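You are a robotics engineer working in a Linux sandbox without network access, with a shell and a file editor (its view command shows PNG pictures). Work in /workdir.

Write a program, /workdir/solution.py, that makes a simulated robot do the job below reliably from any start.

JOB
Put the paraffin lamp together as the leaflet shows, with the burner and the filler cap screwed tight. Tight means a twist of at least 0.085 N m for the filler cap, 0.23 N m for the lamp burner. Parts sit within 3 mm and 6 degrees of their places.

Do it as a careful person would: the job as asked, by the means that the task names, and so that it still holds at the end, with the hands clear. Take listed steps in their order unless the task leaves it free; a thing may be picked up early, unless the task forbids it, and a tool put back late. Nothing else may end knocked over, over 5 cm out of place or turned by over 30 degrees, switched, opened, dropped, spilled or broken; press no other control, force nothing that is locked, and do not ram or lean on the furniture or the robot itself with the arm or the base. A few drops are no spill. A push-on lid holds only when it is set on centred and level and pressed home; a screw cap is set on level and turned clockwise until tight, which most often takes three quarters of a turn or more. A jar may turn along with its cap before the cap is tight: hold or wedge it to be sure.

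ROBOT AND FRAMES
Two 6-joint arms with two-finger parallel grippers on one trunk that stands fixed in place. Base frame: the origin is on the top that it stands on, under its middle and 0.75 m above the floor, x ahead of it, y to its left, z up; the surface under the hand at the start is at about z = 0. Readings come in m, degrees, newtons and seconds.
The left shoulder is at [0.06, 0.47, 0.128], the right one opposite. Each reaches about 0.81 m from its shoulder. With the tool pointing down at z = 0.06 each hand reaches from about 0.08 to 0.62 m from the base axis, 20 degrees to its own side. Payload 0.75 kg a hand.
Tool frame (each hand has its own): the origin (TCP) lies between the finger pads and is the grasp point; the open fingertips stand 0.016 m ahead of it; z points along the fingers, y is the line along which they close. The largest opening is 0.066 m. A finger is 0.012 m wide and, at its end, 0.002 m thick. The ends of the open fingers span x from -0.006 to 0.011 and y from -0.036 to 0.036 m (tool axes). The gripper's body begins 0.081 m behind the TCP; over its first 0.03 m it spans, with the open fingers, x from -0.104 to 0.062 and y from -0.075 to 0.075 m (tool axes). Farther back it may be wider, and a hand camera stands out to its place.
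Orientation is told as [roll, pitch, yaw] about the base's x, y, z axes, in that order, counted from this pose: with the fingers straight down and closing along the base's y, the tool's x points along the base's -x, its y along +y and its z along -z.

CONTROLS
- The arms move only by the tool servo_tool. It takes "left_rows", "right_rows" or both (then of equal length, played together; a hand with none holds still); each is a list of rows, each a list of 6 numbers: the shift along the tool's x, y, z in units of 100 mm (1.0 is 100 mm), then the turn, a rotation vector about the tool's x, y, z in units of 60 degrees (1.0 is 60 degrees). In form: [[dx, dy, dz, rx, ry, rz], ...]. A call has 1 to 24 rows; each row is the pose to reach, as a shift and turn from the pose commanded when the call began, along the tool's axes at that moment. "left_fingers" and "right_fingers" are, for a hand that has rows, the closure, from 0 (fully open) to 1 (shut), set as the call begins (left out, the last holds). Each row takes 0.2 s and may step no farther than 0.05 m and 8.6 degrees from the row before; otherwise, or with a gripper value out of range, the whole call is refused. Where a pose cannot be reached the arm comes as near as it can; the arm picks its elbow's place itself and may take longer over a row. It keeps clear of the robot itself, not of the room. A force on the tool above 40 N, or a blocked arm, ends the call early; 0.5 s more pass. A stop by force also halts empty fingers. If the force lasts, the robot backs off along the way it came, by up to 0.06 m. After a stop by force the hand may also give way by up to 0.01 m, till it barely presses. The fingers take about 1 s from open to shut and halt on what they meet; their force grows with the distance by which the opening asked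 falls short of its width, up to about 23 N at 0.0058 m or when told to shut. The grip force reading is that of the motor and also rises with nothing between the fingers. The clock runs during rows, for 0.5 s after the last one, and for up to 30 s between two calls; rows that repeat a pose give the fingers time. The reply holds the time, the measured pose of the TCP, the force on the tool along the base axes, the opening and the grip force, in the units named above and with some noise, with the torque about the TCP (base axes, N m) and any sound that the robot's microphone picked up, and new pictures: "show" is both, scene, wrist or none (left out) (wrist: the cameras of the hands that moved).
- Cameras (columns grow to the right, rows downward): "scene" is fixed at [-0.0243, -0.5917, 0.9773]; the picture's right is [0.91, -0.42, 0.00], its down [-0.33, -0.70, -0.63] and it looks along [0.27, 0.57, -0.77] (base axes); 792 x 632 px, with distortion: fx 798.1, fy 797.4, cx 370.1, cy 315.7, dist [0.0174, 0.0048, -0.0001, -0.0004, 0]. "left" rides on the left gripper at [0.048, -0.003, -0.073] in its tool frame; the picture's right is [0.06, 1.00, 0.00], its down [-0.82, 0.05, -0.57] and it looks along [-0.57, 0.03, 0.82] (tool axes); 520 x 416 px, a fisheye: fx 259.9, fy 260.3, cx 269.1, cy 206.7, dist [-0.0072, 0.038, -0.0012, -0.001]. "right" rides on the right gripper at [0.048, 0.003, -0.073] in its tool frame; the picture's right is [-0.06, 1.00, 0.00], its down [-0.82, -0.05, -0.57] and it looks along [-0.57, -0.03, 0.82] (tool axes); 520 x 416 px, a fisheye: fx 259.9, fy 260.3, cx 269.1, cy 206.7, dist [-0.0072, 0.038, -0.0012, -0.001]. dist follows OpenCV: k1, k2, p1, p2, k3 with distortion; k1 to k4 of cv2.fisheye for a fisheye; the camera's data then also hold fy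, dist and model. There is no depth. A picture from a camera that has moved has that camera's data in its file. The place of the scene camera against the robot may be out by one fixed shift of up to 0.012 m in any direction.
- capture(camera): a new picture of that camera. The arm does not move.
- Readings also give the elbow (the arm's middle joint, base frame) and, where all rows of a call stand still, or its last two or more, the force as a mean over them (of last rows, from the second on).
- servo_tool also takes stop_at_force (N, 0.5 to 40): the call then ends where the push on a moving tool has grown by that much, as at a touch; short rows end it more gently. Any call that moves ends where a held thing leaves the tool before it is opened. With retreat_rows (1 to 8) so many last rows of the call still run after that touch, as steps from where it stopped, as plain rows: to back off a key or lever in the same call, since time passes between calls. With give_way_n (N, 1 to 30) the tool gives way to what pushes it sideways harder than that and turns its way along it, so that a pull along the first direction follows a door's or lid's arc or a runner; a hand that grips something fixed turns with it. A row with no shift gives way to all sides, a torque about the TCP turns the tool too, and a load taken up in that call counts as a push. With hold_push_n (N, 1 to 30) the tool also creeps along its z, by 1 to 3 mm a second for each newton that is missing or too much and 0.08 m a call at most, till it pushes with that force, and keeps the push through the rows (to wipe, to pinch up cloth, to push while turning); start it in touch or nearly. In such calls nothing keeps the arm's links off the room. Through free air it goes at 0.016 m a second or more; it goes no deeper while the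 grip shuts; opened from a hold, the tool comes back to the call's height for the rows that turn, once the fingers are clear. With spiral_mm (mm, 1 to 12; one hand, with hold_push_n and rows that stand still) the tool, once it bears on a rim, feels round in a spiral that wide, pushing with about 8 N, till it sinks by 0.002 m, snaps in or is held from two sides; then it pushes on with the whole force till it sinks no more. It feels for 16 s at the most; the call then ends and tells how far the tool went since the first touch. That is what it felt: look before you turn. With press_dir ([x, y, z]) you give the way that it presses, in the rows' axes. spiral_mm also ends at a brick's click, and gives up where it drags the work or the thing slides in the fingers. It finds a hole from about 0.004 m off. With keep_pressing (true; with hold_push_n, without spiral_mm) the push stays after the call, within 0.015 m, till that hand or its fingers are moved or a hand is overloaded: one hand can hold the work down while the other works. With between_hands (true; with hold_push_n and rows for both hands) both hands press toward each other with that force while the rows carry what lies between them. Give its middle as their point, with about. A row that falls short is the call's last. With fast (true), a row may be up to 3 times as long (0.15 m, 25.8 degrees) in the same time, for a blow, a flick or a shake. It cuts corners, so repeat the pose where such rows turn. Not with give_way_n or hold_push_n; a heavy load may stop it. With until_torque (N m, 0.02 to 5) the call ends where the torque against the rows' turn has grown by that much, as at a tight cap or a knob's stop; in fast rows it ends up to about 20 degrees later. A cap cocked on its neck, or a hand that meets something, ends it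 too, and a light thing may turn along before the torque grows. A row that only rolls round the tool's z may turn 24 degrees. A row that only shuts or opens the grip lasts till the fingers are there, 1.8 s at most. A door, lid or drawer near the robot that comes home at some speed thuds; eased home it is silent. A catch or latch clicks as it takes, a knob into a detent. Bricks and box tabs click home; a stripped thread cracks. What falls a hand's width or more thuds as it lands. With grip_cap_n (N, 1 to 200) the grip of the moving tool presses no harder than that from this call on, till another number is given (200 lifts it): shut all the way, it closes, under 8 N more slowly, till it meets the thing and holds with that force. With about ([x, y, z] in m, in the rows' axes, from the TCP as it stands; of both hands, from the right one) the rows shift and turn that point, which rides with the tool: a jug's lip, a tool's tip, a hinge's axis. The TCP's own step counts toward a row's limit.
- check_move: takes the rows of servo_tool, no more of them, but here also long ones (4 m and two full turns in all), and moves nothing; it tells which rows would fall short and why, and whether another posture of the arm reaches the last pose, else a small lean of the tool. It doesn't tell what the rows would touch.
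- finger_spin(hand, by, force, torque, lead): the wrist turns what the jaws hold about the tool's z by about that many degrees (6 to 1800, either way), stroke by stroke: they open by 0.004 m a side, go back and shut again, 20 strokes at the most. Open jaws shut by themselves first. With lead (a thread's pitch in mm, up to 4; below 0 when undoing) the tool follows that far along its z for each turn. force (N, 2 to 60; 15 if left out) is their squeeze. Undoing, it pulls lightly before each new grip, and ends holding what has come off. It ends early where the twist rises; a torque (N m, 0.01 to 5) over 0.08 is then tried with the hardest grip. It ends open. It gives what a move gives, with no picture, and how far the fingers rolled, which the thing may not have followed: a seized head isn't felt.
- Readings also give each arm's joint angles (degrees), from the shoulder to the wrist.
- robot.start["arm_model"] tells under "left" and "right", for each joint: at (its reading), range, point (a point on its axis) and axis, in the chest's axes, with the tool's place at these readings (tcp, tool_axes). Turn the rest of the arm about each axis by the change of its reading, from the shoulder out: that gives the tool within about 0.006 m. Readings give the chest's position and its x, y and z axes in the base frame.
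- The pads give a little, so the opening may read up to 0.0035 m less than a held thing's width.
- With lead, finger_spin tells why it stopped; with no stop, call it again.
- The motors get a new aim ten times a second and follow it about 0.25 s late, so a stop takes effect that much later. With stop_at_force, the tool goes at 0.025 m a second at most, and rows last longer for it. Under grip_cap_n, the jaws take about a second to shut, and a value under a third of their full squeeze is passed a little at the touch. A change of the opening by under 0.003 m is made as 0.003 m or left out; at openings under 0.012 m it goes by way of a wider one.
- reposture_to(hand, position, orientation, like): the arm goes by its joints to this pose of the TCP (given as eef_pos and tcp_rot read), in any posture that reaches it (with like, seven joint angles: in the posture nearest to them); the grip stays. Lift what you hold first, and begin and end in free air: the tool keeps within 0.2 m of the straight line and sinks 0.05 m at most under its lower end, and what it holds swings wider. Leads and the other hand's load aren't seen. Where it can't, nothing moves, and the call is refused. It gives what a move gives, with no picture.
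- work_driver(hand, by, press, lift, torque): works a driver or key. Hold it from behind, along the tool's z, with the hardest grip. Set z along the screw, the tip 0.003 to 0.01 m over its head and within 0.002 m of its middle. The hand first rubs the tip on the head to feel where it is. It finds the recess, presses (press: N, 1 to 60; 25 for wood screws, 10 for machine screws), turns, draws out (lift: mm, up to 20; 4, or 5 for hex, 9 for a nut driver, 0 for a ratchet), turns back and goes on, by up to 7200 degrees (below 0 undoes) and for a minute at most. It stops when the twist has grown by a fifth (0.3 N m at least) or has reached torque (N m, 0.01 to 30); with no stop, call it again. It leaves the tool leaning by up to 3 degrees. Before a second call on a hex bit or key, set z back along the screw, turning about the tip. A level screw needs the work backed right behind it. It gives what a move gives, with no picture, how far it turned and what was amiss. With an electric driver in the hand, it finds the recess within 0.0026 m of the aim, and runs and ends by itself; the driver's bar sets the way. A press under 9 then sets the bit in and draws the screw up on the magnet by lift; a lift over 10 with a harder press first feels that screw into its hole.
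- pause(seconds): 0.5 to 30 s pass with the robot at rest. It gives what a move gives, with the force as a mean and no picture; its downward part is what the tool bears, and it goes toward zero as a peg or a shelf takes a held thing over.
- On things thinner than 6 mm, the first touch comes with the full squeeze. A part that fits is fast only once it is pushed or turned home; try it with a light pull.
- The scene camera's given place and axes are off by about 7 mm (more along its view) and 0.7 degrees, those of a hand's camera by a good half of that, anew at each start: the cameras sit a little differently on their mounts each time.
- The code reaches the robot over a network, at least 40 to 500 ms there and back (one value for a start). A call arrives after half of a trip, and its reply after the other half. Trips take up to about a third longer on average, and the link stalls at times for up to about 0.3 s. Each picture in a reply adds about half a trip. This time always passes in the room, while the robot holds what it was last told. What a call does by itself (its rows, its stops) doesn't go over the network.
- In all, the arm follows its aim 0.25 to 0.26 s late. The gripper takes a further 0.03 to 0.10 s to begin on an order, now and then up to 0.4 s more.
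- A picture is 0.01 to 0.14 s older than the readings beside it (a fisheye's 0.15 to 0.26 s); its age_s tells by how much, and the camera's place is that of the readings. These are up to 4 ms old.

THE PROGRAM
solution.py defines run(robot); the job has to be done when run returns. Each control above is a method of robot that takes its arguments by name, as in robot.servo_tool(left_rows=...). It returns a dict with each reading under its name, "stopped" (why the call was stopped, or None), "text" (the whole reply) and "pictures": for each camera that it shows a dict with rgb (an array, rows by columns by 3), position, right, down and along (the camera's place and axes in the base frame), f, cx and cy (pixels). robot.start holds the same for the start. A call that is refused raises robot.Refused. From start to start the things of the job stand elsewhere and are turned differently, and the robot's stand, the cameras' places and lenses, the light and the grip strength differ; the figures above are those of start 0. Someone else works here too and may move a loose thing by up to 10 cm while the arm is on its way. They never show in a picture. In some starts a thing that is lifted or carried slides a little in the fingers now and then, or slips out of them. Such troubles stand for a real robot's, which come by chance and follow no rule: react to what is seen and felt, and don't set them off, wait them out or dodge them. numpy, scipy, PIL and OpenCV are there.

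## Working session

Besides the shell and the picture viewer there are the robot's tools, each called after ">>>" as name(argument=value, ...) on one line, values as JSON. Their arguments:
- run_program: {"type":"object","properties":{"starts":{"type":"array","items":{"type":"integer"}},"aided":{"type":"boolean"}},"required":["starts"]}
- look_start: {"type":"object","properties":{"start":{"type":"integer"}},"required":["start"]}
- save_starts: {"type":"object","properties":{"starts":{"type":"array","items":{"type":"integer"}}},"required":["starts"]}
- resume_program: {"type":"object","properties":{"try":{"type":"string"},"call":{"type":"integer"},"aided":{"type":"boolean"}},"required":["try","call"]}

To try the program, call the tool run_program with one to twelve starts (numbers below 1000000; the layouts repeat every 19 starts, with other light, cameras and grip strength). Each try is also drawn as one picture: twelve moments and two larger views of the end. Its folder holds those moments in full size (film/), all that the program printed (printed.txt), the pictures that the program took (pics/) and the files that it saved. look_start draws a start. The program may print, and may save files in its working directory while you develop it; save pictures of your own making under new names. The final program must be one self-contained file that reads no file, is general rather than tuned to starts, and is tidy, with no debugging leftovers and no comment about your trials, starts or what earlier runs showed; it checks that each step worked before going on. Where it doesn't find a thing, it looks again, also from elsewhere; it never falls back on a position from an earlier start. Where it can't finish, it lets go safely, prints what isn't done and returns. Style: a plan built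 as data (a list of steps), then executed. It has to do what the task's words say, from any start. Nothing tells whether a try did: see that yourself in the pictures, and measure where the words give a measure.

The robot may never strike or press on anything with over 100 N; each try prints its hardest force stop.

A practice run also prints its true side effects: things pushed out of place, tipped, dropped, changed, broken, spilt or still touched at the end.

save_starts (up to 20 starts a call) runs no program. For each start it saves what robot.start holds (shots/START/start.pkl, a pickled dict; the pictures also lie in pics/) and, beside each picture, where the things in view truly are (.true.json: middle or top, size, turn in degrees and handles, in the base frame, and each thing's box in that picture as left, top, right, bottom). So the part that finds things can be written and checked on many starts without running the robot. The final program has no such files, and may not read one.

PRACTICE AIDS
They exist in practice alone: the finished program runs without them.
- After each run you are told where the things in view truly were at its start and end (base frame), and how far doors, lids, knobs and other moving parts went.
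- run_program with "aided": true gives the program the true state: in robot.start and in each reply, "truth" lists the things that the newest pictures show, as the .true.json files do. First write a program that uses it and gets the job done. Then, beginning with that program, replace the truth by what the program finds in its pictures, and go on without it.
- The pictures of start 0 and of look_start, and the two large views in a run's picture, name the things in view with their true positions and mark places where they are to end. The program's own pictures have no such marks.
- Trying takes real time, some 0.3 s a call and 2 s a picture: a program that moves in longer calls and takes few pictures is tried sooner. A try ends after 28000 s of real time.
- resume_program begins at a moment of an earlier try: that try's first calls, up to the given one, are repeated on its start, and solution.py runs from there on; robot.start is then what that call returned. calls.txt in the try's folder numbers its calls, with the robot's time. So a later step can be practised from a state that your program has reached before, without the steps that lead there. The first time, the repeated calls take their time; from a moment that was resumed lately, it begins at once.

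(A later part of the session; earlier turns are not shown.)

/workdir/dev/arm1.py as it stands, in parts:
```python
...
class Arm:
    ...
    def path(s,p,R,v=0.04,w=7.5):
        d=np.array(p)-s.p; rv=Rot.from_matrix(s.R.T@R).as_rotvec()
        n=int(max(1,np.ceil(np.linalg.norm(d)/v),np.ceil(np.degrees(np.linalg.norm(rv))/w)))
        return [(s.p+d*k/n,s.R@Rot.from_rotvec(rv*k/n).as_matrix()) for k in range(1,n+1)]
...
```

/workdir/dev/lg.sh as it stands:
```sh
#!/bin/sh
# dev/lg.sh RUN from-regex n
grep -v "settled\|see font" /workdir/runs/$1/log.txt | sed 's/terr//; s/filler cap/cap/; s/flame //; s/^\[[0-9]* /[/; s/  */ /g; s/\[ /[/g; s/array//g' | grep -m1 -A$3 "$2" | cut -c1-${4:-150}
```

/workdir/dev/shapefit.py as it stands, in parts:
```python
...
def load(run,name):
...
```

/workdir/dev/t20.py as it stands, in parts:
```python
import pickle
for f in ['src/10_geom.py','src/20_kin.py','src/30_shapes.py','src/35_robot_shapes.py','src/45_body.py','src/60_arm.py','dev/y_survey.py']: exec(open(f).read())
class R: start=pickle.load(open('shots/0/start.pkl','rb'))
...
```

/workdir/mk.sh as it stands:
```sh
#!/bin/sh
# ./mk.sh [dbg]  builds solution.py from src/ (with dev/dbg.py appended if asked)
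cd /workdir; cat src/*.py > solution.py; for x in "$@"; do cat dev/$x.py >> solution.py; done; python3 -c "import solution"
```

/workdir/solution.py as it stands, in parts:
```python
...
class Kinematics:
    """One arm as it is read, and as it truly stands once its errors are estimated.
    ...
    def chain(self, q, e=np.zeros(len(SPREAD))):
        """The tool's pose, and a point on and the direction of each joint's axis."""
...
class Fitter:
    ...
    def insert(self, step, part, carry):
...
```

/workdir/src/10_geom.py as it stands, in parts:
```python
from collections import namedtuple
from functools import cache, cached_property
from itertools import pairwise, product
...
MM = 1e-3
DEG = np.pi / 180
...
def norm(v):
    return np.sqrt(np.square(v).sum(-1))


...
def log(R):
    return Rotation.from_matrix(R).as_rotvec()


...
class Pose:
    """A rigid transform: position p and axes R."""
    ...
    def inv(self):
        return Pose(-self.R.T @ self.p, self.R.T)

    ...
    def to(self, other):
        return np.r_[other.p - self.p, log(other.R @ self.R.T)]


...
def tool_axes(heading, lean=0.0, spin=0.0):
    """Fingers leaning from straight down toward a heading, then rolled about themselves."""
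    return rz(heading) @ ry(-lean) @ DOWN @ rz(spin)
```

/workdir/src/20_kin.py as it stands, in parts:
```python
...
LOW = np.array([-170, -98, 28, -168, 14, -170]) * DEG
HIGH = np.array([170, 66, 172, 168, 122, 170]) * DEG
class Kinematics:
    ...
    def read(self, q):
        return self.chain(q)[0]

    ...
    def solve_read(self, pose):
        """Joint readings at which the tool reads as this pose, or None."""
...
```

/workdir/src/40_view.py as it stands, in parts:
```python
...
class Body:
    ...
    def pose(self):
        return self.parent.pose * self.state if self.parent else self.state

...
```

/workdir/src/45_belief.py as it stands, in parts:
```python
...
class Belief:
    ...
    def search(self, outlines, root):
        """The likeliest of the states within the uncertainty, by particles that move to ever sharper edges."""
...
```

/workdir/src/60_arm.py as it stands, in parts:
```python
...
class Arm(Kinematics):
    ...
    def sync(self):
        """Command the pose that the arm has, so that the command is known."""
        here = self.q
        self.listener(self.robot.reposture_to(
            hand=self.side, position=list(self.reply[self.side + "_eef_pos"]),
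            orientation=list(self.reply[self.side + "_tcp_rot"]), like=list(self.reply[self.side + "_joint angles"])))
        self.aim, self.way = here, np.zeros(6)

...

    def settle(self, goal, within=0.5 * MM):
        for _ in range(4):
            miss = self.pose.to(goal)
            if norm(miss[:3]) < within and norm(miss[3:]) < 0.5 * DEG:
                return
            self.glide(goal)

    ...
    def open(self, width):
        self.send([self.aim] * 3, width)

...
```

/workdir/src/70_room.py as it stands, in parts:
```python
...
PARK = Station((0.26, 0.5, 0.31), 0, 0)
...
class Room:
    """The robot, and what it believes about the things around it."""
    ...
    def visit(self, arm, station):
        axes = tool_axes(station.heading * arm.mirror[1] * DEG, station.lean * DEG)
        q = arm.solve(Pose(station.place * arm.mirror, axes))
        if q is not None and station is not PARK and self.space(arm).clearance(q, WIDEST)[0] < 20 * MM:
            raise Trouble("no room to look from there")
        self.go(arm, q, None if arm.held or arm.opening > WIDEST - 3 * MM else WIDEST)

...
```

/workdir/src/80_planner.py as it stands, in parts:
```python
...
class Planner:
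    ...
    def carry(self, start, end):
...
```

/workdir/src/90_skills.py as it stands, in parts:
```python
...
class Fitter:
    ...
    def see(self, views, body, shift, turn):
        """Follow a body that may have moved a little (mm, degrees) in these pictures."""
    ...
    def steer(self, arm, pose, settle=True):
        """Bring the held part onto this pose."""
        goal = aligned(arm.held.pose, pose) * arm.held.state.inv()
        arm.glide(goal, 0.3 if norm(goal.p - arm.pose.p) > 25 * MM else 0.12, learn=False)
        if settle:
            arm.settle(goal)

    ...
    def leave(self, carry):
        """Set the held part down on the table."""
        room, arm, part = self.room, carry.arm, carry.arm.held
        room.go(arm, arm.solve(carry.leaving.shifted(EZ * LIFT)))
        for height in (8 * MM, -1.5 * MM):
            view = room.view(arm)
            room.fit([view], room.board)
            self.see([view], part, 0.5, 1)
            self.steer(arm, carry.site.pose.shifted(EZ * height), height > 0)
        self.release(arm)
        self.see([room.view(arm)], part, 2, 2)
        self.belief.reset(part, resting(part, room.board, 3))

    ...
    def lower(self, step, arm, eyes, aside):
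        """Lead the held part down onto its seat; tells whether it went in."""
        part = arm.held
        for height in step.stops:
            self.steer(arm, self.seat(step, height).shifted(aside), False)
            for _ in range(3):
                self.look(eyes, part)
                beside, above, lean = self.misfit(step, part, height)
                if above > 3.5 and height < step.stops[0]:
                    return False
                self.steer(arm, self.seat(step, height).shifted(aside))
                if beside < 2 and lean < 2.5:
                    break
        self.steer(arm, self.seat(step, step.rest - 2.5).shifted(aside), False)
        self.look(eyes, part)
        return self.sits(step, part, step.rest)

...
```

```bash
cd /workdir && python3 - <<'E'
import re
p='src/60_arm.py'; s=open(p).read()
s=s.replace('''    def settle(self, goal, within=0.5 * MM):
        for _ in range(4):
            miss = self.pose.to(goal)
            if norm(miss[:3]) < within and norm(miss[3:]) < 0.5 * DEG:
''','''    def settle(self, goal, within=0.6 * MM):
        """Try again till the tool is at its goal; the height counts for less."""
        for _ in range(7):
            miss = self.pose.to(goal)
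            if norm(miss[:2]) < within and abs(miss[2]) < 1.5 * MM and norm(miss[3:]) < 0.6 * DEG:
''')
open(p,'w').write(s)
p='src/90_skills.py'; s=open(p).read()
s=s.replace("if above > 3.5 and height < step.stops[0]:","if above > 5 and height < step.stops[0]:")
s=s.replace('''            self.see([view], part, 0.5, 1)
            self.steer(arm, carry.site''','''            with suppress(Trouble):
                self.see([view], part, 0.5, 1)
            self.steer(arm, carry.site''')
open(p,'w').write(s)
p='src/10_geom.py'; s=open(p).read()
s=s.replace("from functools","from contextlib import suppress\nfrom functools",1)
open(p,'w').write(s)
E
./mk.sh dbg; free -m
```

```text
               total        used        free      shared  buff/cache   available
Mem:            3984         368        3406          13         437        3616
Swap:              0           0           0
```

>>> run_program(starts=[2,3,4,7], aided=true)

```text
start 2: the program ran to its end; ended at 1586 s after 755 calls; force stops 0; side effects: none; picture: runs/023_start2/film.png
truly, at the start (base frame, m): round wick middle [0.417, -0.01, 0.039], turned -39.0 degrees; flame spreader middle [0.395, -0.119, 0.03], turned 178.0 degrees; shade ring middle [0.373, -0.26, 0.026], turned 14.0 degrees; lamp chimney middle [0.063, 0.114, 0.026], turned 108.0 degrees; opal lamp shade middle [0.38, 0.31, 0.052], turned -90.0 degrees; filler cap middle [0.155, 0.279, 0.007], turned 23.0 degrees; lamp burner middle [0.15, 0.183, 0.032], turned 143.0 degrees; lamp font middle [0.29, 0.04, 0.095], turned -90.0 degrees; lamp board middle [0.32, 0.04, 0.012], turned -90.0 degrees; paraffin lamp leaflet middle [0.617, 0.305, 0.133], turned -87.0 degrees
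truly, at the end (base frame, m): shade ring middle [0.29, 0.042, 0.168], turned 81.0 degrees; lamp chimney middle [0.291, 0.042, 0.221], turned 107.0 degrees; opal lamp shade middle [0.29, 0.04, 0.213], turned -153.0 degrees; filler cap middle [0.291, -0.01, 0.128], turned 166.0 degrees; lamp burner middle [0.29, 0.043, 0.145], turned -130.0 degrees; khaki shorts middle [0.341, -0.474, 0.034], its own corners (two of the hem, then the upper outer ends) [[0.351, -0.428, 0.001], [0.222, -0.437, 0.001], [0.223, -0.541, 0.006], [0.371, -0.567, 0.002]], the middle of its top edge [0.265, -0.494, 0.001], 18% lying open
filler cap: the filler cap isn't where it should be
The lamp is put together.

[935 c755 1586s] END mem 591 cpu 90

start 3: the program ran to its end; ended at 769 s after 297 calls; force stops 0; side effects: none; picture: runs/023_start3/film.png
truly, at the start (base frame, m): round wick middle [0.136, 0.317, 0.015], turned 90.0 degrees; flame spreader middle [0.371, -0.125, 0.03], turned -91.0 degrees; shade ring middle [0.395, -0.26, 0.026], turned -168.0 degrees; lamp chimney middle [0.211, 0.176, 0.079], turned -135.0 degrees; opal lamp shade middle [0.363, 0.318, 0.052], turned 119.0 degrees; filler cap middle [0.403, 0.142, 0.019], turned 42.0 degrees; lamp burner middle [0.49, -0.081, 0.032], turned -170.0 degrees; lamp font middle [0.29, 0.04, 0.095], turned -90.0 degrees; khaki shorts middle [0.341, -0.474, 0.034], its own corners (two of the hem, then the upper outer ends) [[0.351, -0.428, 0.001], [0.222, -0.437, 0.001], [0.223, -0.541, 0.006], [0.371, -0.567, 0.002]], the middle of its top edge [0.265, -0.494, 0.001], 18% lying open; lamp board middle [0.32, 0.04, 0.012], turned -90.0 degrees; paraffin lamp leaflet middle [0.619, 0.287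, 0.133], turned -88.0 degrees
truly, at the end (base frame, m): round wick middle [0.136, 0.317, 0.015], turned 90.0 degrees; flame spreader middle [0.371, -0.125, 0.03], turned -91.0 degrees; shade ring middle [0.395, -0.26, 0.026], turned -168.0 degrees; lamp chimney middle [0.211, 0.176, 0.079], turned -135.0 degrees; opal lamp shade middle [0.363, 0.318, 0.052], turned 119.0 degrees; filler cap middle [0.289, -0.012, 0.128], turned 64.0 degrees; lamp burner middle [0.49, -0.081, 0.032], turned -170.0 degrees; khaki shorts middle [0.341, -0.474, 0.034], its own corners (two of the hem, then the upper outer ends) [[0.351, -0.428, 0.001], [0.222, -0.437, 0.001], [0.223, -0.541, 0.006], [0.371, -0.567, 0.002]], the middle of its top edge [0.265, -0.494, 0.001], 18% lying open
wick: the left arm stopped: out of reach
wick: the left arm stopped: out of reach
wick: the left arm stopped: out of reach
Not done: put on the wick
Not done: put on the burner
Not done: screw tight the burner
Not done: put on the flame spreader
Not done: put on the shade ring
Not done: put on the chimney
Not done: put on the shade

[416 c297 769s] END mem 593 cpu 65

start 4: the program ran to its end; ended at 1495 s after 691 calls; force stops 0; side effects: none; picture: runs/023_start4/film.png
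truly, at the start (base frame, m): round wick middle [0.452, -0.006, 0.039], turned -179.0 degrees; flame spreader middle [0.149, -0.049, 0.018], turned -169.0 degrees; shade ring middle [0.43, -0.202, 0.026], turned -40.0 degrees; lamp chimney middle [0.209, 0.37, 0.079], turned 45.0 degrees; opal lamp shade middle [0.347, 0.33, 0.052], turned 103.0 degrees; filler cap middle [0.128, 0.233, 0.007], turned -43.0 degrees; lamp burner middle [0.259, -0.11, 0.037], turned -90.0 degrees; lamp font middle [0.29, 0.04, 0.095], turned -90.0 degrees; lamp board middle [0.32, 0.04, 0.012], turned -90.0 degrees; paraffin lamp leaflet middle [0.622, 0.276, 0.133], turned -81.0 degrees; khaki shorts middle [0.341, -0.474, 0.034], its own corners (two of the hem, then the upper outer ends) [[0.351, -0.428, 0.001], [0.222, -0.437, 0.001], [0.223, -0.541, 0.006], [0.371, -0.567, 0.002]], the middle of its top edge [0.265, -0.494, 0.001], 18% lying open
truly, at the end (base frame, m): shade ring middle [0.29, 0.041, 0.168], turned 25.0 degrees; lamp chimney middle [0.289, 0.041, 0.221], turned 10.0 degrees; opal lamp shade middle [0.289, 0.04, 0.213], turned 79.0 degrees; filler cap middle [0.288, -0.011, 0.128], turned 131.0 degrees; lamp burner middle [0.288, 0.041, 0.145], turned -91.0 degrees; khaki shorts middle [0.341, -0.474, 0.034], its own corners (two of the hem, then the upper outer ends) [[0.351, -0.428, 0.001], [0.222, -0.437, 0.001], [0.223, -0.541, 0.006], [0.371, -0.567, 0.002]], the middle of its top edge [0.265, -0.494, 0.001], 18% lying open
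The lamp is put together.

[893 c691 1495s] END mem 591 cpu 97

start 7: the program ran to its end; ended at 1359 s after 621 calls; force stops 0; side effects: none; picture: runs/023_start7/film.png
truly, at the start (base frame, m): round wick middle [0.346, 0.184, 0.039], turned 115.0 degrees; flame spreader middle [0.073, 0.092, 0.012], turned 89.0 degrees; shade ring middle [0.447, -0.14, 0.026], turned 158.0 degrees; lamp chimney middle [0.432, 0.172, 0.079], turned -111.0 degrees; opal lamp shade middle [0.383, 0.401, 0.052], turned 71.0 degrees; filler cap middle [0.179, 0.018, 0.019], turned -163.0 degrees; lamp burner middle [0.196, -0.255, 0.037], turned -162.0 degrees; lamp font middle [0.29, 0.04, 0.095], turned -90.0 degrees; lamp board middle [0.32, 0.04, 0.012], turned -90.0 degrees; paraffin lamp leaflet middle [0.592, 0.279, 0.133], turned -91.0 degrees
truly, at the end (base frame, m): shade ring middle [0.288, 0.041, 0.168], turned -143.0 degrees; lamp chimney middle [0.288, 0.042, 0.221], turned -141.0 degrees; opal lamp shade middle [0.29, 0.041, 0.213], turned 47.0 degrees; filler cap middle [0.287, -0.01, 0.128], turned -169.0 degrees; lamp burner middle [0.288, 0.043, 0.145], turned -177.0 degrees; khaki shorts middle [0.341, -0.474, 0.034], its own corners (two of the hem, then the upper outer ends) [[0.351, -0.428, 0.001], [0.222, -0.437, 0.001], [0.223, -0.541, 0.006], [0.371, -0.567, 0.002]], the middle of its top edge [0.265, -0.494, 0.001], 18% lying open
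The lamp is put together.

[825 c621 1359s] END mem 592 cpu 83
```

```bash
cd /workdir && dev/lg.sh 023_start3 "plan wick" 45 220; for s in 2 4 7; do echo == $s; grep -h "CARRY\|TW\|LET GO" runs/023_start$s/log.txt | grep -v "TW.*20:0.0.$" | sed 's/^\[[0-9]* /[/; s/  */ /g' | cut -c1-200; done
```

```text
[c202 450s] plan wick
[c202 450s] CARRY wick left grip z 40 beta 56 direct 2.2 to seat q [105.7 -4.9 150.9 -32.9 61.5 -51.8] [41.1 26. 81.3 55.9 84.6 -101.7]
[c206 467s] see wick #19 sup 0.57 moved [-0.6 0.4 1.8] 2.0 [-5.4 -1.2 0.5] tilt 90/90 yaw 90.0
[c209 475s] see wick #20 sup 0.59 moved [-0. 0.1 0.3] 0.4 [-5.4 -1.2 0.6] tilt 91/90 yaw 90.0
[c210 475s] TEXT servo_tool ["left hand out of reach, approached as far as the arm can: row 12 (row 12: the arm would meet the robot's body; short by 0.004 m and 0.0 degrees)"]
wick: the left arm stopped: out of reach
[c211 481s] LET GO
[c240 572s] LOCATED board [332.1 44.9 -0. ] [8.3 7.3 8.7 8.4 7.7 8.2 8.5 9.4 8.9 9. 9.3 7.6 8.6 8.6 8.4] mem 592
 leaflet [631. 294.3 133.2] [-0. 2.4 0.2] tilt 1/0 yaw -88.0
 font [300.7 44.4 96.5] [-1.4 -0.5 1.5] tilt 1/0 yaw -90.0
 wick [143.4 320.6 15.2] [-4.7 -1.3 0.2] tilt 90/90 yaw 90.0
 burner [502.6 -74.9 33.8] [0.5 1.3 1.8] tilt 19/19 yaw -170.0
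 spreader [384.6 -120.1 30. ] [1.5 0. -0. ] tilt 1/0 yaw -91.0
 shade ring [410.3 -256. 26. ] [3.2 -0.9 0. ] tilt 1/0 yaw -168.0
 chimney [220.7 179.2 79.6] [-2.4 -1.7 0.6] tilt 0/0 yaw -135.0
 shade [372.8 323.8 52.6] [-2.3 1. 0.6] tilt 0/0 yaw 119.0
[c241 572s] plan wick
[c241 572s] CARRY wick left grip z 40 beta 56 direct 2.2 to seat q [105.8 -4.6 150.1 -32.1 62.6 -51.7] [40.8 27.5 79.3 55.9 86.9 -103.2]
[c245 598s] see wick #22 sup 0.58 moved [-0.8 0.2 1. ] 1.4 [-5.6 -1.3 0.7] tilt 91/90 yaw 90.0
[c248 606s] see wick #23 sup 0.59 moved [-0. 0. 0.1] 0.1 [-5.6 -1.3 0.8] tilt 91/90 yaw 90.0
[c249 606s] TEXT servo_tool ["left hand out of reach, approached as far as the arm can: row 12 (row 12: the arm would meet the robot's body; short by 0.004 m and 0.0 degrees)"]
wick: the left arm stopped: out of reach
[c250 612s] LET GO
[c279 703s] LOCATED board [332.3 44.9 -0. ] [8.4 8.4 8.3 8.5 9.4 8.8 9.2 9.4 8. 8.5 8.8 8.7] mem 593
 leaflet [631.4 294.3 133.3] [0.1 2.4 0.3] tilt 1/0 yaw -88.0
 font [300.9 44.4 96.5] [-1.4 -0.5 1.5] tilt 1/0 yaw -90.0
 wick [143.7 320.6 15.2] [-4.7 -1.3 0.2] tilt 89/90 yaw 90.0
 burner [502.7 -75. 34.3] [0.3 1.1 2.3] tilt 20/19 yaw -170.0
 spreader [384.8 -120.2 30.4] [1.4 -0.1 0.4] tilt 1/0 yaw -91.0
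 shade ring [410.5 -256. 26.2] [3.1 -0.9 0.2] tilt 1/0 yaw -168.0
 chimney [220.8 179.2 79.4] [-2.5 -1.7 0.4] tilt 0/0 yaw -135.0
 shade [373. 323.9 52.7] [-2.4 1. 0.7] tilt 0/0 yaw 119.0
[c280 703s] plan wick
[c280 703s] CARRY wick left grip z 40 beta 56 direct 2.2 to seat q [105.5 -5. 150.1 -31.9 62.4 -52.4] [40.8 28.1 78.4 55.7 87.9 -103.4]
[c284 728s] see wick #25 sup 0.58 moved [-1. 0.1 1.2] 1.2 [-5.8 -1.5 1. ] tilt 90/90 yaw 90.0
[c287 737s] see wick #26 sup 0.57 moved [0.1 0.2 -0. ] 0.2 [-5.6 -1.3 0.9] tilt 90/90 yaw 90.0
[c288 737s] TEXT servo_tool ["left hand out of reach, approached as far as the arm can: row 13 (row 13: the arm would meet the robot's body; short by 0.005 m and 0.0 degrees)"]
wick: the left arm stopped: out of reach
[c289 742s] LET GO
Not done: put on the wick
Not done: put on the burner
Not done: screw tight the burner
Not done: put on the spreader
Not done: put on the shade ring
Not done: put on the chimney
Not done: put on the shade
== 2
[c2 2s] LET GO
[c31 91s] CARRY filler cap left grip z 8 beta 11 direct 0.5 to seat q [ 75. -12.4 149.3 -16.4 40. 88.6] [64.4 28. 66.1 1.6 72.9 -8.1]
[c37 139s] LET GO
[c64 217s] CARRY filler cap left grip z 5 beta -11 direct 0.2 to seat q [ 75.7 -9.4 146.8 0.8 52.1 2.2] [ 62.7 28. 66.9 5.7 73.6 150.9]
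[c123 350s] TW 20:0.05 20:0.07 20:0.05 20:0.07 10:0.03
[c136 369s] TW 20:0.02 20:0.04 20:0.05 20:0.06 10:0.03
[c150 390s] TW 20:0.00 20:0.05 20:0.04 20:0.01 10:0.06
[c168 415s] TW 20:0.04 20:0.03 20:0.04 20:0.06 10:0.05
[c182 436s] TW 20:0.06 20:0.08 20:0.09 20:0.12 6:0.12 4:0.05
[c202 465s] TW 20:0.05 20:0.03 20:0.04 20:0.03 10:0.07
[c222 494s] TW 20:0.03 20:0.03 20:0.05 20:0.05 10:0.03
[c237 516s] TW 20:0.07 20:0.05 20:0.10 20:0.04 10:0.15
[c253 538s] TW 6:0.13 6:0.14 6:0.22 2:0.25
[c263 571s] CARRY wick left grip z 40 beta 11 direct 0.6 to seat q [54. 46.4 49.6 -0.6 71.2 3.2] [62.8 17.4 77.8 -0.5 71.9 0.3]
[c320 691s] CARRY burner left grip z 40 beta 11 direct 0.2 to seat q [ 81.1 -5.6 132.4 -11.3 44.6 -65.2] [62.2 17.3 77.3 0.8 72.4 -5.2]
[c403 851s] TW 20:0.10 20:0.07 20:0.11 20:0.06 20:0.09 20:0.06 20:0.06 20:0.10 20:0.07 20:0.08 20:0.09 20:0.07 10:0.06
[c424 885s] TW 20:0.09 20:0.08 20:0.09 20:0.05 20:0.09 20:0.10 20:0.08 20:0.13 20:0.10 20:0.08 20:0.07 20:0.03 10:0.09
[c445 919s] TW 20:0.06 20:0.09 20:0.06 20:0.09 20:0.07 20:0.09 20:0.09 20:0.05 20:0.08 20:0.17 20:0.45 2:0.44 2:0.48
[c455 950s] CARRY flame spreader right grip z 26 beta 23 direct 0.3 to seat q [ 47.7 19.2 102.5 -3.2 35.6 -1.3] [67.2 26.8 61.5 -3.6 68.9 0.9]
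[c511 1066s] CARRY shade ring right grip z 14 beta 11 direct 0.2 to seat q [ 45.4 6.9 121.4 -3.2 38.9 0.7] [ 68.5 26.8 62. 5.4 83. -49.9]
[c614 1274s] CARRY chimney left grip z 112 beta 56 direct 1.9 to seat q [120.6 19. 116.1 -46.1 63.3 -26.4] [ 55.5 -7.7 106.6 33.3 29.3 -40.7]
[c675 1414s] CARRY shade left grip z 70 beta 34 direct 1.1 to seat q [ 39. -9.1 134.6 -39.6 31.7 69.3] [62.6 1.4 89.6 -0.2 53.5 0.5]
[c749 1561s] LET GO
== 4
[c2 2s] LET GO
[c30 89s] CARRY filler cap left grip z 6 beta 146 direct inf to rest [113. 220. 12.4] [1. 0. 0.] q [ 75.3 18.4 116.1 -0.9 79.6 -0.2] [116.1 16.2 136.6 -48.8 71.8 159. ]
[c58 214s] CARRY filler cap left grip z 6 beta -45 direct 1.7 to seat q [ 50.8 14.8 128. 37.9 73.5 -146.3] [ 79.7 31.1 72.6 -43.9 77. -78.8]
[c114 335s] TW 20:0.07 20:0.04 20:0.02 20:0.03 10:0.06
[c129 357s] TW 20:0.02 20:0.03 20:0.02 20:0.09 6:0.03 4:0.01
[c143 378s] TW 20:0.06 20:0.04 20:0.04 20:0.06 10:0.05
[c158 400s] TW 20:0.07 20:0.05 20:0.03 20:0.04 10:0.03
[c171 420s] TW 20:0.07 20:0.03 20:0.04 20:0.03 10:0.05
[c186 442s] TW 20:0.05 20:0.02 20:0.06 20:0.05 10:0.08
[c199 462s] TW 20:0.03 20:0.08 20:0.02 20:0.08 10:0.01
[c212 483s] TW 20:0.05 20:0.07 20:0.04 20:0.04 10:0.11
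[c224 500s] TW 6:0.12 6:0.14 6:0.21 2:0.20
[c234 533s] CARRY wick right grip z 40 beta 23 direct 0.9 to seat q [48.8 40.7 62.4 1.9 55.1 0.7] [64.2 25.3 67.8 4.1 64.8 -6.8]
[c297 662s] CARRY burner right grip z 40 beta 23 direct 0.3 to seat q [ 59.5 5.4 119.6 3.6 32.6 -1.8] [64.2 25.2 67. 4.2 65.6 -6.5]
[c398 858s] TW 20:0.05 20:0.08 20:0.08 20:0.10 20:0.07 20:0.12 20:0.08 20:0.06 20:0.10 20:0.10 20:0.07 20:0.10 10:0.08
[c426 901s] TW 20:0.07 20:0.15 20:0.11 20:0.13 20:0.10 20:0.05 20:0.12 20:0.07 20:0.12 20:0.09 20:0.11 20:0.09 10:0.10
[c448 937s] TW 20:0.10 20:0.08 20:0.10 20:0.07 20:0.07 20:0.08 20:0.09 20:0.07 20:0.13 20:0.13 20:0.11 20:0.09 10:0.08
[c460 955s] TW 20:0.28 6:0.40 6:0.47 2:0.51
[c470 987s] CARRY flame spreader left grip z 26 beta 11 direct 0.1 to seat q [81. 32.6 79.3 -2.5 58.2 29.9] [60.5 17.2 73.6 3.2 78.6 -0.9]
[c517 1103s] CARRY shade ring right grip z 14 beta 11 direct 0.1 to seat q [ 43. 19.4 101.6 2.6 48.2 -1.6] [ 68. 26.4 62.1 8.1 82.7 -37.5]
[c577 1229s] CARRY chimney left grip z 112 beta 23 direct 0.4 to seat q [ 37.3 -51.3 150.1 -3.2 59. 18.7] [61.2 10.3 69.8 2. 78.2 4. ]
[c636 1364s] CARRY shade left grip z 70 beta 34 direct 1.1 to seat q [ 15.2 -16.8 142. 36.1 28.7 -49.4] [59.1 2.1 88.5 7.8 56.6 -6.2]
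[c684 1468s] LET GO
== 7
[c2 2s] LET GO
[c31 91s] CARRY filler cap right grip z 5 beta 23 direct 0.4 to seat q [ 81.3 26.5 93.8 -15.8 44.3 41.7] [64.3 15.9 87.7 -1.4 52.5 6.8]
[c86 246s] TW 20:0.04 20:0.07 20:0.01 20:0.08 10:0.06
[c99 266s] TW 20:0.03 20:0.03 20:0.07 20:0.00 10:0.06
[c117 292s] TW 20:0.05 20:0.01 20:0.02 20:0.02 10:0.06
[c137 321s] TW 20:0.05 20:0.07 20:0.01 20:0.04 10:0.07
[c152 344s] TW 20:0.08 20:0.01 20:0.03 20:0.00 10:0.06
[c165 364s] TW 20:0.01 20:0.09 20:0.04 20:0.01 10:0.05
[c178 384s] TW 20:0.04 20:0.06 20:0.07 20:0.07 10:0.03
[c195 408s] TW 20:0.04 20:0.00 20:0.04 20:0.04 10:0.06
[c206 425s] TW 20:0.20 2:0.27
[c217 464s] CARRY wick left grip z 40 beta 11 direct 0.6 to seat q [ 45.3 10. 111. -0.2 47.3 -15.2] [64. 18.6 76.4 -4.3 73.1 -0.1]
[c267 577s] CARRY burner right grip z 40 beta 23 direct 0.4 to seat q [ 54.8 -24.3 150.9 9.1 29.4 -16.6] [66.3 24.3 68.3 -0. 63.1 4.3]
[c346 742s] TW 20:0.07 20:0.10 20:0.04 20:0.06 20:0.05 20:0.04 20:0.07 20:0.06 20:0.07 20:0.06 20:0.05 20:0.09 10:0.00
[c367 777s] TW 20:0.12 20:0.08 20:0.05 20:0.06 20:0.06 20:0.08 20:0.07 20:0.07 20:0.07 20:0.06 20:0.01 20:0.04 10:0.06
[c388 811s] TW 20:0.12 20:0.10 20:0.10 20:0.08 20:0.08 20:0.06 20:0.07 20:0.09 20:0.10 20:0.09 20:0.04 20:0.00 10:0.06
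[c410 847s] TW 20:0.10 20:0.05 20:0.10 20:0.12 20:0.11 20:0.11 20:0.15 20:0.06 20:0.05 20:0.05 20:0.08 20:0.14 10:0.32
[c420 863s] TW 6:0.44 2:0.45
[c430 895s] CARRY flame spreader left grip z 26 beta -68 direct 2.5 to seat q [ 76.3 20.5 107.2 22.9 61.9 -124.7] [ 41.2 11.9 107.8 75.5 60.9 64.1]
[c478 1012s] CARRY shade ring right grip z 14 beta 11 direct 0.1 to seat q [47.8 27.7 87.8 1.5 51.6 1.5] [ 68.8 25.9 62.8 8.6 80.2 -37.7]
[c523 1118s] CARRY chimney left grip z 112 beta 23 direct 0.3 to seat q [40.5 10.4 97.9 -3.9 48.3 -1.7] [ 62.6 11.2 69.1 -0.5 77.1 -11.1]
[c570 1231s] CARRY shade left grip z 70 beta 34 direct 1.0 to seat q [ -0.3 -13.1 138.5 37.3 34.7 -75.8] [62.9 2.7 88.4 -1. 54.8 -7.9]
[c615 1334s] LET GO
```

View /workdir/runs/023_start4/film.png

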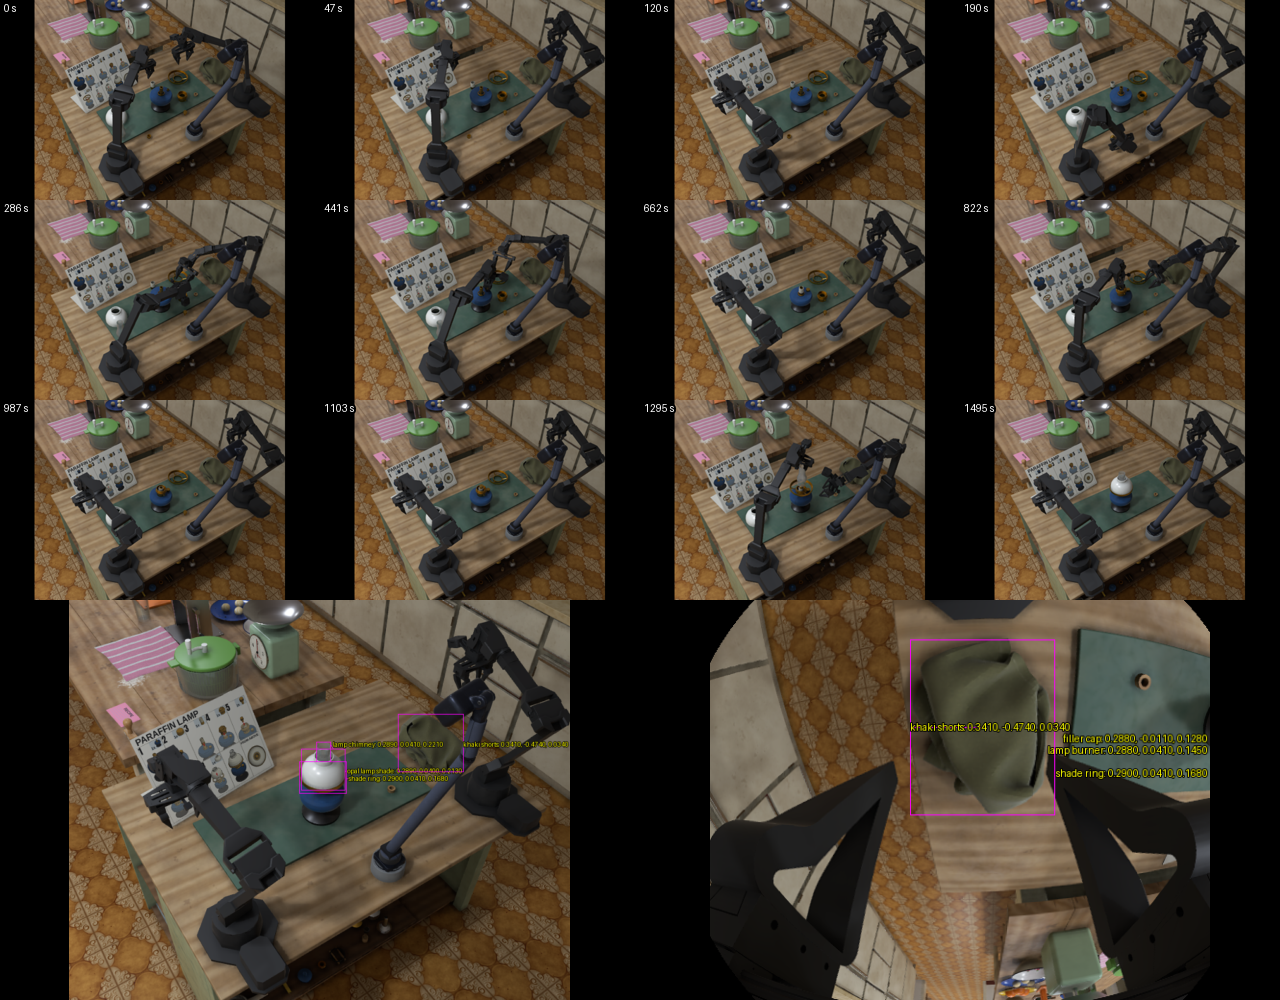

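```bash
cd /workdir && cat src/35_*; cat dev/rp.py | head -40; python3 - <<'E'
import sys,pickle; sys.path.insert(0,'dev')
import numpy as np
np.set_printoptions(precision=3,suppress=True)
f=open('runs/023_start3/replies.pkl','rb'); s=pickle.load(f)
for i in range(212):
    n,k,r=pickle.load(f)
    if i>=209: print(n, r['text'][:900])
import solution as S
K=S.Kinematics(np.array([.06,.47,.128]),np.array([-1,1,1,-1,1,-1.]))
q=np.delete(r['left_joint angles'],2)*S.DEG
t,at,ax=K.chain(q); print(t.p,t.R,at)
E
```

```text
# ---------------------------------------------------------------- the robot's shape

FINGER = [(-2, 0, 15.5), (7.4, 0, 15.5), (-2, 2.7, 15.5), (7.4, 2.7, 15.5), (-24, 6, -43), (20.5, 6, -43),
          (-24, 27, -43), (20, 27, -43)]
KNUCKLE = [(x, y, z) for x, z in ((-24, -43), (20.5, -43), (-30, -60), (30, -54), (-24, -82), (24, -82))
           for y in (6, 28)]
FINGERS = [(side, Convex("robot", np.array(piece) * [1, side, 1])) for side in (-1, 1) for piece in (FINGER, KNUCKLE)]
FINGER_LINES = np.array([[(-2.0, 0, 15.5), (-25.9, 6.65, -50)], [(-2.0, 0, 15.5), (7.4, 0, 15.5)],
                         [(7.4, 2.65, 15.5), (15.7, 19.6, -25)]]) * MM
PADS = np.array([2.7, 0, 13]) * MM
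WIDEST = 66.1 * MM
PALM = [box((-36, 34), (-75, 75), (-122, -81)), box((-106, -36), (-25, 25), (-140, -81)),
        box((30, 64), (-16, 16), (-108, -79)), box((-36, 36), (-36, 36), (-225, -122))]
LINKS = [box((-30, 30), (-40, 40), (-35, 300)), box((-30, 80), (-45, 45), (0, 335)),
         box((-205, 105), (-105, 105), (-128, -105)), box((-65, 65), (-65, 65), (-105, 25))]
POST = [box((-50, 50), (-50, 50), (0, 85)),
        Convex("robot", [(x + back, y, z) for x in (-20, 20) for y in (-20, 20) for back, z in ((0, 85), (-150, 600))])]


def finger_solids(tool, opening):
    return [(solid, tool * Pose([0, side * opening / 2, 0])) for side, solid in FINGERS]


def link_solids(tool, at, axes):
    """Palm, forearm, upper arm and base, from the joints' points and axes."""
    y, fore, upper = axes[1], unit(at[3] - at[2]), unit(at[2] - at[1])
    upper = exp(y * -np.arctan2(UPPER_ARM[0], UPPER_ARM[2])) @ upper
    poses = [Pose(at[2], np.c_[np.cross(y, fore), y, fore]), Pose(at[1], np.c_[np.cross(y, upper), y, upper]),
             Pose(at[0]), Pose(at[0])]
    return [(solid, tool) for solid in PALM] + list(zip(LINKS, poses))
"""Offline replay: from rp import *; replay(run folder, n calls, hook)"""
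from nl import *
import nl, os
exec(compile(open('/workdir/dev/dbg.py').read(),'dbg','exec'), nl.__dict__)
from nl import *
class Done(BaseException): pass
class Dead:
    class Refused(Exception): pass
    start=None
    def __getattr__(s,n): raise Done
def replay(run,n=10**6,overlays=False):
    os.makedirs('/workdir/tmp/rp',exist_ok=True); os.chdir('/workdir/tmp/rp')
    nl.REPLAY=('/workdir/runs/'+run,n)
    if not overlays: nl._save=lambda *a:0; 
    f=None
    try:
        f=nl.Fitter(nl._Spy(Dead())); f.run()
    except Done: pass
    os.chdir('/workdir'); return f
servo_tool clock: 479.5
left_eef_pos: [0.1102, 0.313, 0.0291]
left_tcp_rot: [-14.5, 34.4, 176.7]
left_ft_force: [-1.9, -2.1, 3.7]
left_moment: [0.19, -0.09, 0.11]
left_opening: 0.0418
left_gripper_force: 0.1
left_joint angles: [107.1, -4.8, 0.0, 148.9, -31.5, 64.7, -50.6]
left_elbow: [0.0499, 0.4369, 0.4319]
left hand out of reach, approached as far as the arm can: row 12 (row 12: the arm would meet the robot's body; short by 0.004 m and 0.0 degrees)
right_eef_pos: [0.2455, -0.4985, 0.3061]
right_tcp_rot: [1.6, 0.7, 0.3]
right_ft_force: [1.6, -0.7, 0.2]
right_moment: [0.0, -0.01, 0.03]
right_opening: 0.066
right_gripper_force: 0.0
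right_joint angles: [-10.2, -29.5, 0.0, 102.7, 1.5, 107.9, -10.1]
right_elbow: [-0.0351, -0.453, 0.4179]
left joints allow a turn about the tool's z of: [30.0, 0.0]
chest position: [0.0001, -0.0, 0.128]
chest axes: [[1.0, 0.0, 0.0], [0.0, 1.0, 0.0], [0.0, 0.0, 1.0]]
reposture_to clock: 480.6
left_eef_pos: [0.1103, 0.3133, 0.029]
left_tcp_rot: [-14.6, 34.4, 176.7]
left_ft_force: [-0.4, 0.8, 2.6]
left_moment: [0.04, -0.11, 0.0]
left_opening: 0.0418
left_gripper_force: 0.0
left_joint angles: [107.1, -4.8, 0.0, 149.0, -31.5, 64.6, -50.6]
left_elbow: [0.0499, 0.4369, 0.4319]
right_eef_pos: [0.2455, -0.4985, 0.3062]
right_tcp_rot: [1.5, 0.7, 0.3]
right_ft_force: [2.1, -0.2, 0.1]
right_moment: [0.01, 0.0, 0.03]
right_opening: 0.066
right_gripper_force: 0.1
right_joint angles: [-10.2, -29.6, 0.0, 102.7, 1.5, 107.9, -10.1]
right_elbow: [-0.0351, -0.453, 0.4179]
chest position: [0.0001, -0.0, 0.128]
chest axes: [[1.0, 0.0, 0.0], [0.0, 1.0, 0.0], [0.0, 0.0, 1.0]]
reposture_to clock: 481.6
left_eef_pos: [0.1103, 0.3134, 0.029]
left_tcp_rot: [-14.6, 34.4, 176.7]
left_ft_force: [0.0, -0.4, 2.9]
left_moment: [0.07, -0.08, -0.03]
left_opening: 0.0418
left_gripper_force: 0.1
left_joint angles: [107.1, -4.7, 0.0, 149.0, -31.5, 64.6, -50.6]
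left_elbow: [0.0499, 0.4369, 0.4319]
right_eef_pos: [0.2453, -0.4987, 0.3058]
right_tcp_rot: [1.5, 0.7, 0.3]
right_ft_force: [1.8, -0.4, -0.2]
right_moment: [0.01, -0.03, 0.01]
right_opening: 0.066
right_gripper_force: 0.0
right_joint angles: [-10.2, -29.6, 0.0, 102.7, 1.5, 107.9, -10.1]
right_elbow: [-0.0351, -0.453, 0.4179]
chest position: [0.0001, -0.0, 0.128]
chest axes: [[1.0, 0.0, 0.0], [0.0, 1.0, 0.0], [0.0, 0.0, 1.0]]
[0.1 0.3 0. ] [[ 0.8  0.1  0.6]
 [-0.  -1.   0.2]
 [ 0.6 -0.2 -0.8]] [[ 0.1  0.5  0.1]
 [ 0.1  0.5  0.1]
 [ 0.   0.4  0.4]
 [-0.   0.3  0.2]
 [-0.   0.3  0.2]
 [-0.   0.3  0.2]]
```

```bash
cd /workdir && cat > dev/x_body.py <<'E'

def run(robot):
    import pickle
    room = Room(robot); rnd = np.random.default_rng(0); out = []
    for arm in room.arms: arm.sync()
    for arm in room.arms:
        room.visit(arm, PARK)
    for i in range(1200):
        arm = room.arms[i % 2]
        while True:
            p = np.array([rnd.uniform(-0.05, 0.3), rnd.uniform(-0.1, 0.5), rnd.uniform(0.0, 0.12)]) * arm.mirror
            R = tool_axes(rnd.uniform(0, 360) * DEG, rnd.uniform(-70, 70) * DEG, rnd.uniform(-30, 30) * DEG)
            q = arm.solve_read(Pose(p, R))
            if q is not None and np.all(q > LOW + 3 * DEG) and np.all(q < HIGH - 3 * DEG): break
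        path = np.linspace(arm.aim, q, 13)[1:]
        start = arm.read(arm.aim).inv()
        rows = [np.r_[s.p * 10, log(s.R) / DEG / 60].tolist() for s in (start * arm.read(a) for a in path)]
        try: t = robot.check_move(**{arm.side + '_rows': rows})['text']
        except robot.Refused as e: t = 'REFUSED ' + str(e)
        out.append((arm.side, path, t))
        if i < 6: print(t[:600])
    pickle.dump(out, open('body.pkl', 'wb'))
E
./mk.sh x_body
```

```text
(no output)
```

>>> run_program(starts=[3], aided=true)

```text
start 3: the program ran to its end; ended at 474 s after 1205 calls; force stops 0; side effects: none; picture: runs/024_start3/film.png
truly, at the start (base frame, m): round wick middle [0.136, 0.317, 0.015], turned 90.0 degrees; flame spreader middle [0.371, -0.125, 0.03], turned -91.0 degrees; shade ring middle [0.395, -0.26, 0.026], turned -168.0 degrees; lamp chimney middle [0.211, 0.176, 0.079], turned -135.0 degrees; opal lamp shade middle [0.363, 0.318, 0.052], turned 119.0 degrees; filler cap middle [0.403, 0.142, 0.019], turned 42.0 degrees; lamp burner middle [0.49, -0.081, 0.032], turned -170.0 degrees; lamp font middle [0.29, 0.04, 0.095], turned -90.0 degrees; khaki shorts middle [0.341, -0.474, 0.034], its own corners (two of the hem, then the upper outer ends) [[0.351, -0.428, 0.001], [0.222, -0.437, 0.001], [0.223, -0.541, 0.006], [0.371, -0.567, 0.002]], the middle of its top edge [0.265, -0.494, 0.001], 18% lying open; lamp board middle [0.32, 0.04, 0.012], turned -90.0 degrees; paraffin lamp leaflet middle [0.619, 0.287, 0.133], turned -88.0 degrees
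truly, at the end (base frame, m): round wick middle [0.136, 0.317, 0.015], turned 90.0 degrees; flame spreader middle [0.371, -0.125, 0.03], turned -91.0 degrees; shade ring middle [0.395, -0.26, 0.026], turned -168.0 degrees; lamp chimney middle [0.211, 0.176, 0.079], turned -135.0 degrees; opal lamp shade middle [0.363, 0.318, 0.052], turned 119.0 degrees; filler cap middle [0.403, 0.142, 0.019], turned 42.0 degrees; lamp burner middle [0.49, -0.081, 0.032], turned -170.0 degrees; khaki shorts middle [0.341, -0.474, 0.034], its own corners (two of the hem, then the upper outer ends) [[0.351, -0.428, 0.001], [0.222, -0.437, 0.001], [0.223, -0.541, 0.006], [0.371, -0.567, 0.002]], the middle of its top edge [0.265, -0.494, 0.001], 18% lying open
every row is in reach
every row is in reach
every row is in reach
every row is in reach
every row is in reach
right hand would fall short: row 11, 12 (row 11: the arm would meet the robot's body; short by 0.008 m and 4.0 degrees; no clear posture reaches the last pose from here)
```

```bash
cd /workdir && ./mk.sh && cat > dev/t40.py <<'E'
import sys,pickle,re,collections; sys.path.insert(0,'.')
import numpy as np, solution as S
np.set_printoptions(precision=3,suppress=True,linewidth=180)
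D=pickle.load(open('runs/024_start3/body.pkl','rb'))
print(collections.Counter(re.sub(r'[\d.]+(, \d+)*','#',t) for _,_,t in D).most_common(12))
rows=[]
for side,path,t in D:
    K=S.Kinematics(np.array([.06,.47 if side=='left' else -.47,.128]),np.array([-1,1,1,-1,1,-1.]) if side=='left' else np.ones(6))
    m=re.search(r'short: row ([\d, ]+) \(',t)
    bad=[int(x) for x in m.group(1).split(',')] if m else []
    if bad and 'body' not in t: continue
    for i,q in enumerate(path):
        if bad and i+1>bad[0]: break
        tool,at,_=K.chain(q); mir=np.array([1,1 if side=='left' else -1,1])
        rows.append((i+1 in bad,side=='left',*(tool.p*mir),*(at[3]*mir),*(tool([-.1,0,-.1])*mir),*(tool([.06,0,-.09])*mir),*q,*tool.p,*tool.R.ravel()))
R=np.array(rows); np.save('tmp/body.npy',R); B=R[R[:,0]>0]; print(len(R),len(B))
print(np.c_[B[:40,1:11]*1000,B[:40,14:20]/S.DEG].round().astype(int))
E
python3 dev/t40.py
```

```text
[('every row is in reach', 711), ("right hand would fall short: row # (row #: the arm would meet the robot's body; short by # m and # degrees; no clear posture reaches the last pose from here)", 122), ("left hand would fall short: row # (row #: the arm would meet the robot's body; short by # m and # degrees; no clear posture reaches the last pose from here)", 103), ('right hand would fall short: row # (row #: joint # at its end (# is at the shoulder); short by # m and # degrees; another posture of the arm reaches the last pose)', 67), ('left hand would fall short: row # (row #: joint # at its end (# is at the shoulder); short by # m and # degrees; another posture of the arm reaches the last pose)', 57), ('right hand would fall short: row # (row #: joint # at its end (# is at the shoulder); short by # m and # degrees; no clear posture reaches the last pose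 from here)', 13), ("left hand would fall short: row # (row #: the arm would meet the robot's body; short by # m and # degrees; no clear posture reaches the last pose from here; it does with the tool turned by [###] degrees about the base axes)", 12), ("left hand would fall short: row # (row #: the arm would meet the robot's body; short by # m and # degrees; no clear posture reaches the last pose from here; it does with the tool turned by [-##, -#] degrees about the base axes)", 10), ("left hand would fall short: row # (row #: the arm would meet the robot's body; short by # m and # degrees; another posture of the arm reaches the last pose)", 10), ("right hand would fall short: row # (row #: the arm would meet the robot's body; short by # m and # degrees; no clear posture reaches the last pose from here; it does with the tool turned by [-###] degrees about the base axes)", 9), ("right hand would fall short: row # (row #: the arm would meet the robot's body; short by # m and # degrees; no clear posture reaches the last pose from here; it does with the tool turned by [-##, -#] degrees about the base axes)", 9), ('left hand would fall short: row # (row #: joint # at its end (# is at the shoulder); short by # m and # degrees; no clear posture reaches the last pose from here)', 8)]
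12013 318
[[   0  133  436  131  152  462  328   81  371  246    5  -54  149    8   90 -123]
 [1000   92   19   11    9  -27  187  -34  -30   53   96   38   79  -23   80  -58]
 [   0  139  483  101  182  504  294  140  397  213  -15  -42  151    2   85 -119]
 [   0   95  341   85  242  408  203  211  419   66   19  -11  151   34   85   40]
 [   0   -2  502  127    4  509  327   73  575  223 -145  -61  151   -3   90 -101]
 [   0   26  103   38  -55  173  206  -97  165   71  111    9  126  -47   44  -56]
 [   0  125  462  128  114  372  306  149  331  176   61  -47  151  -15   99  -12]
 [   0   31  505  112  -13  601  282  -27  630  144 -119  -35  150   -2   97   -4]
 [1000   65  126   41   65  -33  162   74  -13   22   89   42   79    0  113    5]
 [1000  -24  -58  104  -25  -59  304  -62 -151  203   99   39   54    0   87  -12]
 [   0  200  453   27  226  500  219  283  543   97  -10  -19  154   15   56   24]
 [   0   96  515  150   82  548  346  169  474  264  -74  -57  146    6   99 -110]
 [1000   -2   88   86   59   44  271  117   36  142   90   19   95   18   80   65]
 [   0  -17  -97   39   92  -91  206  114  -55   72   87   50   52   34   79  103]
 [1000  185  356   13  156  327  208   93  281   90   56  -16  155  -17   45  -73]
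 [   0  144  384   49  122  392  247  207  322  159   52  -44  162   -4   57   12]
 [1000  142  374  100  174  452  282  221  480  152    9  -44  154   25   77   50]
 [1000  146   52  112   40   -1  274   18   -4  134   92   26   82  -31   91  -60]
 [   0   70  327   88   87  343  286  167  381  176   78  -41  152    6   65  103]
 [   0   90  -42   95   -4   54  242   49  -76  226   99   20   99  -50   45   54]
 [   0    0  349   80 -140  283  206 -119  274   67  137    2  135  -14   92   -2]
 [1000  168  370   56  176  273  231  184  409  191   60  -10  143  -13   74  149]
 [   0    4   35   54  -39  -22  241   55   65  183  101   35   75   -9   90  143]
 [1000   59  338   78  111  374  268   42  270  201   62  -45  157   20   66  -64]
 [1000   60  347  101  156  237  238  130  224  100   68   -7  137   14   95   -2]
 [   0   96  525  128   41  627  290   25  644  151  -97  -34  147   12  100   24]
 [   0  110  401   98   94  375  296  186  440  211   70  -50  154   -7   82  104]
 [   0   28  324   31  -94  313  189 -102  273   53  134   -3  147  -25   69   -1]
 [1000  111  395  107  127  409  306  200  459  196   42  -53  153    6   81   77]
 [   0  196  412   85  225  422  282  166  328  195   16  -29  146    6   70 -103]
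 [1000  -17   45   96   12    0  289   19  -72  167   96   26   80   10   86   18]
 [   0   47  324   65  116  351  251  -12  353  191   65  -35  157   25   62 -135]
 [   0  -22  -36  103   -2  -10  300  -73 -101  218   97   28   75    5   69  -32]
 [1000   16  378  100  -41  386  291   83  375  224  140  -41  151  -12   81  139]
 [   0  145  363   85  186  425  271  156  300  212   20  -38  154   22   71  -86]
 [1000   75  339   69   25  284  254  145  323  190  101  -22  147  -12   73  115]
 [1000   36   57   41   14   47  239  110  104  152   96   21   98   -7   64  131]
 [1000   -3  -32   63    6  -28  262  -94  -61  167   96   33   73    2   72  -67]
 [   0  109  587   46  186  705  189  201  695   49  -62    4  138   -3   83  -14]
 [1000  117  378   90  191  366  275  234  323  147   39  -30  148   11   81    5]]
```

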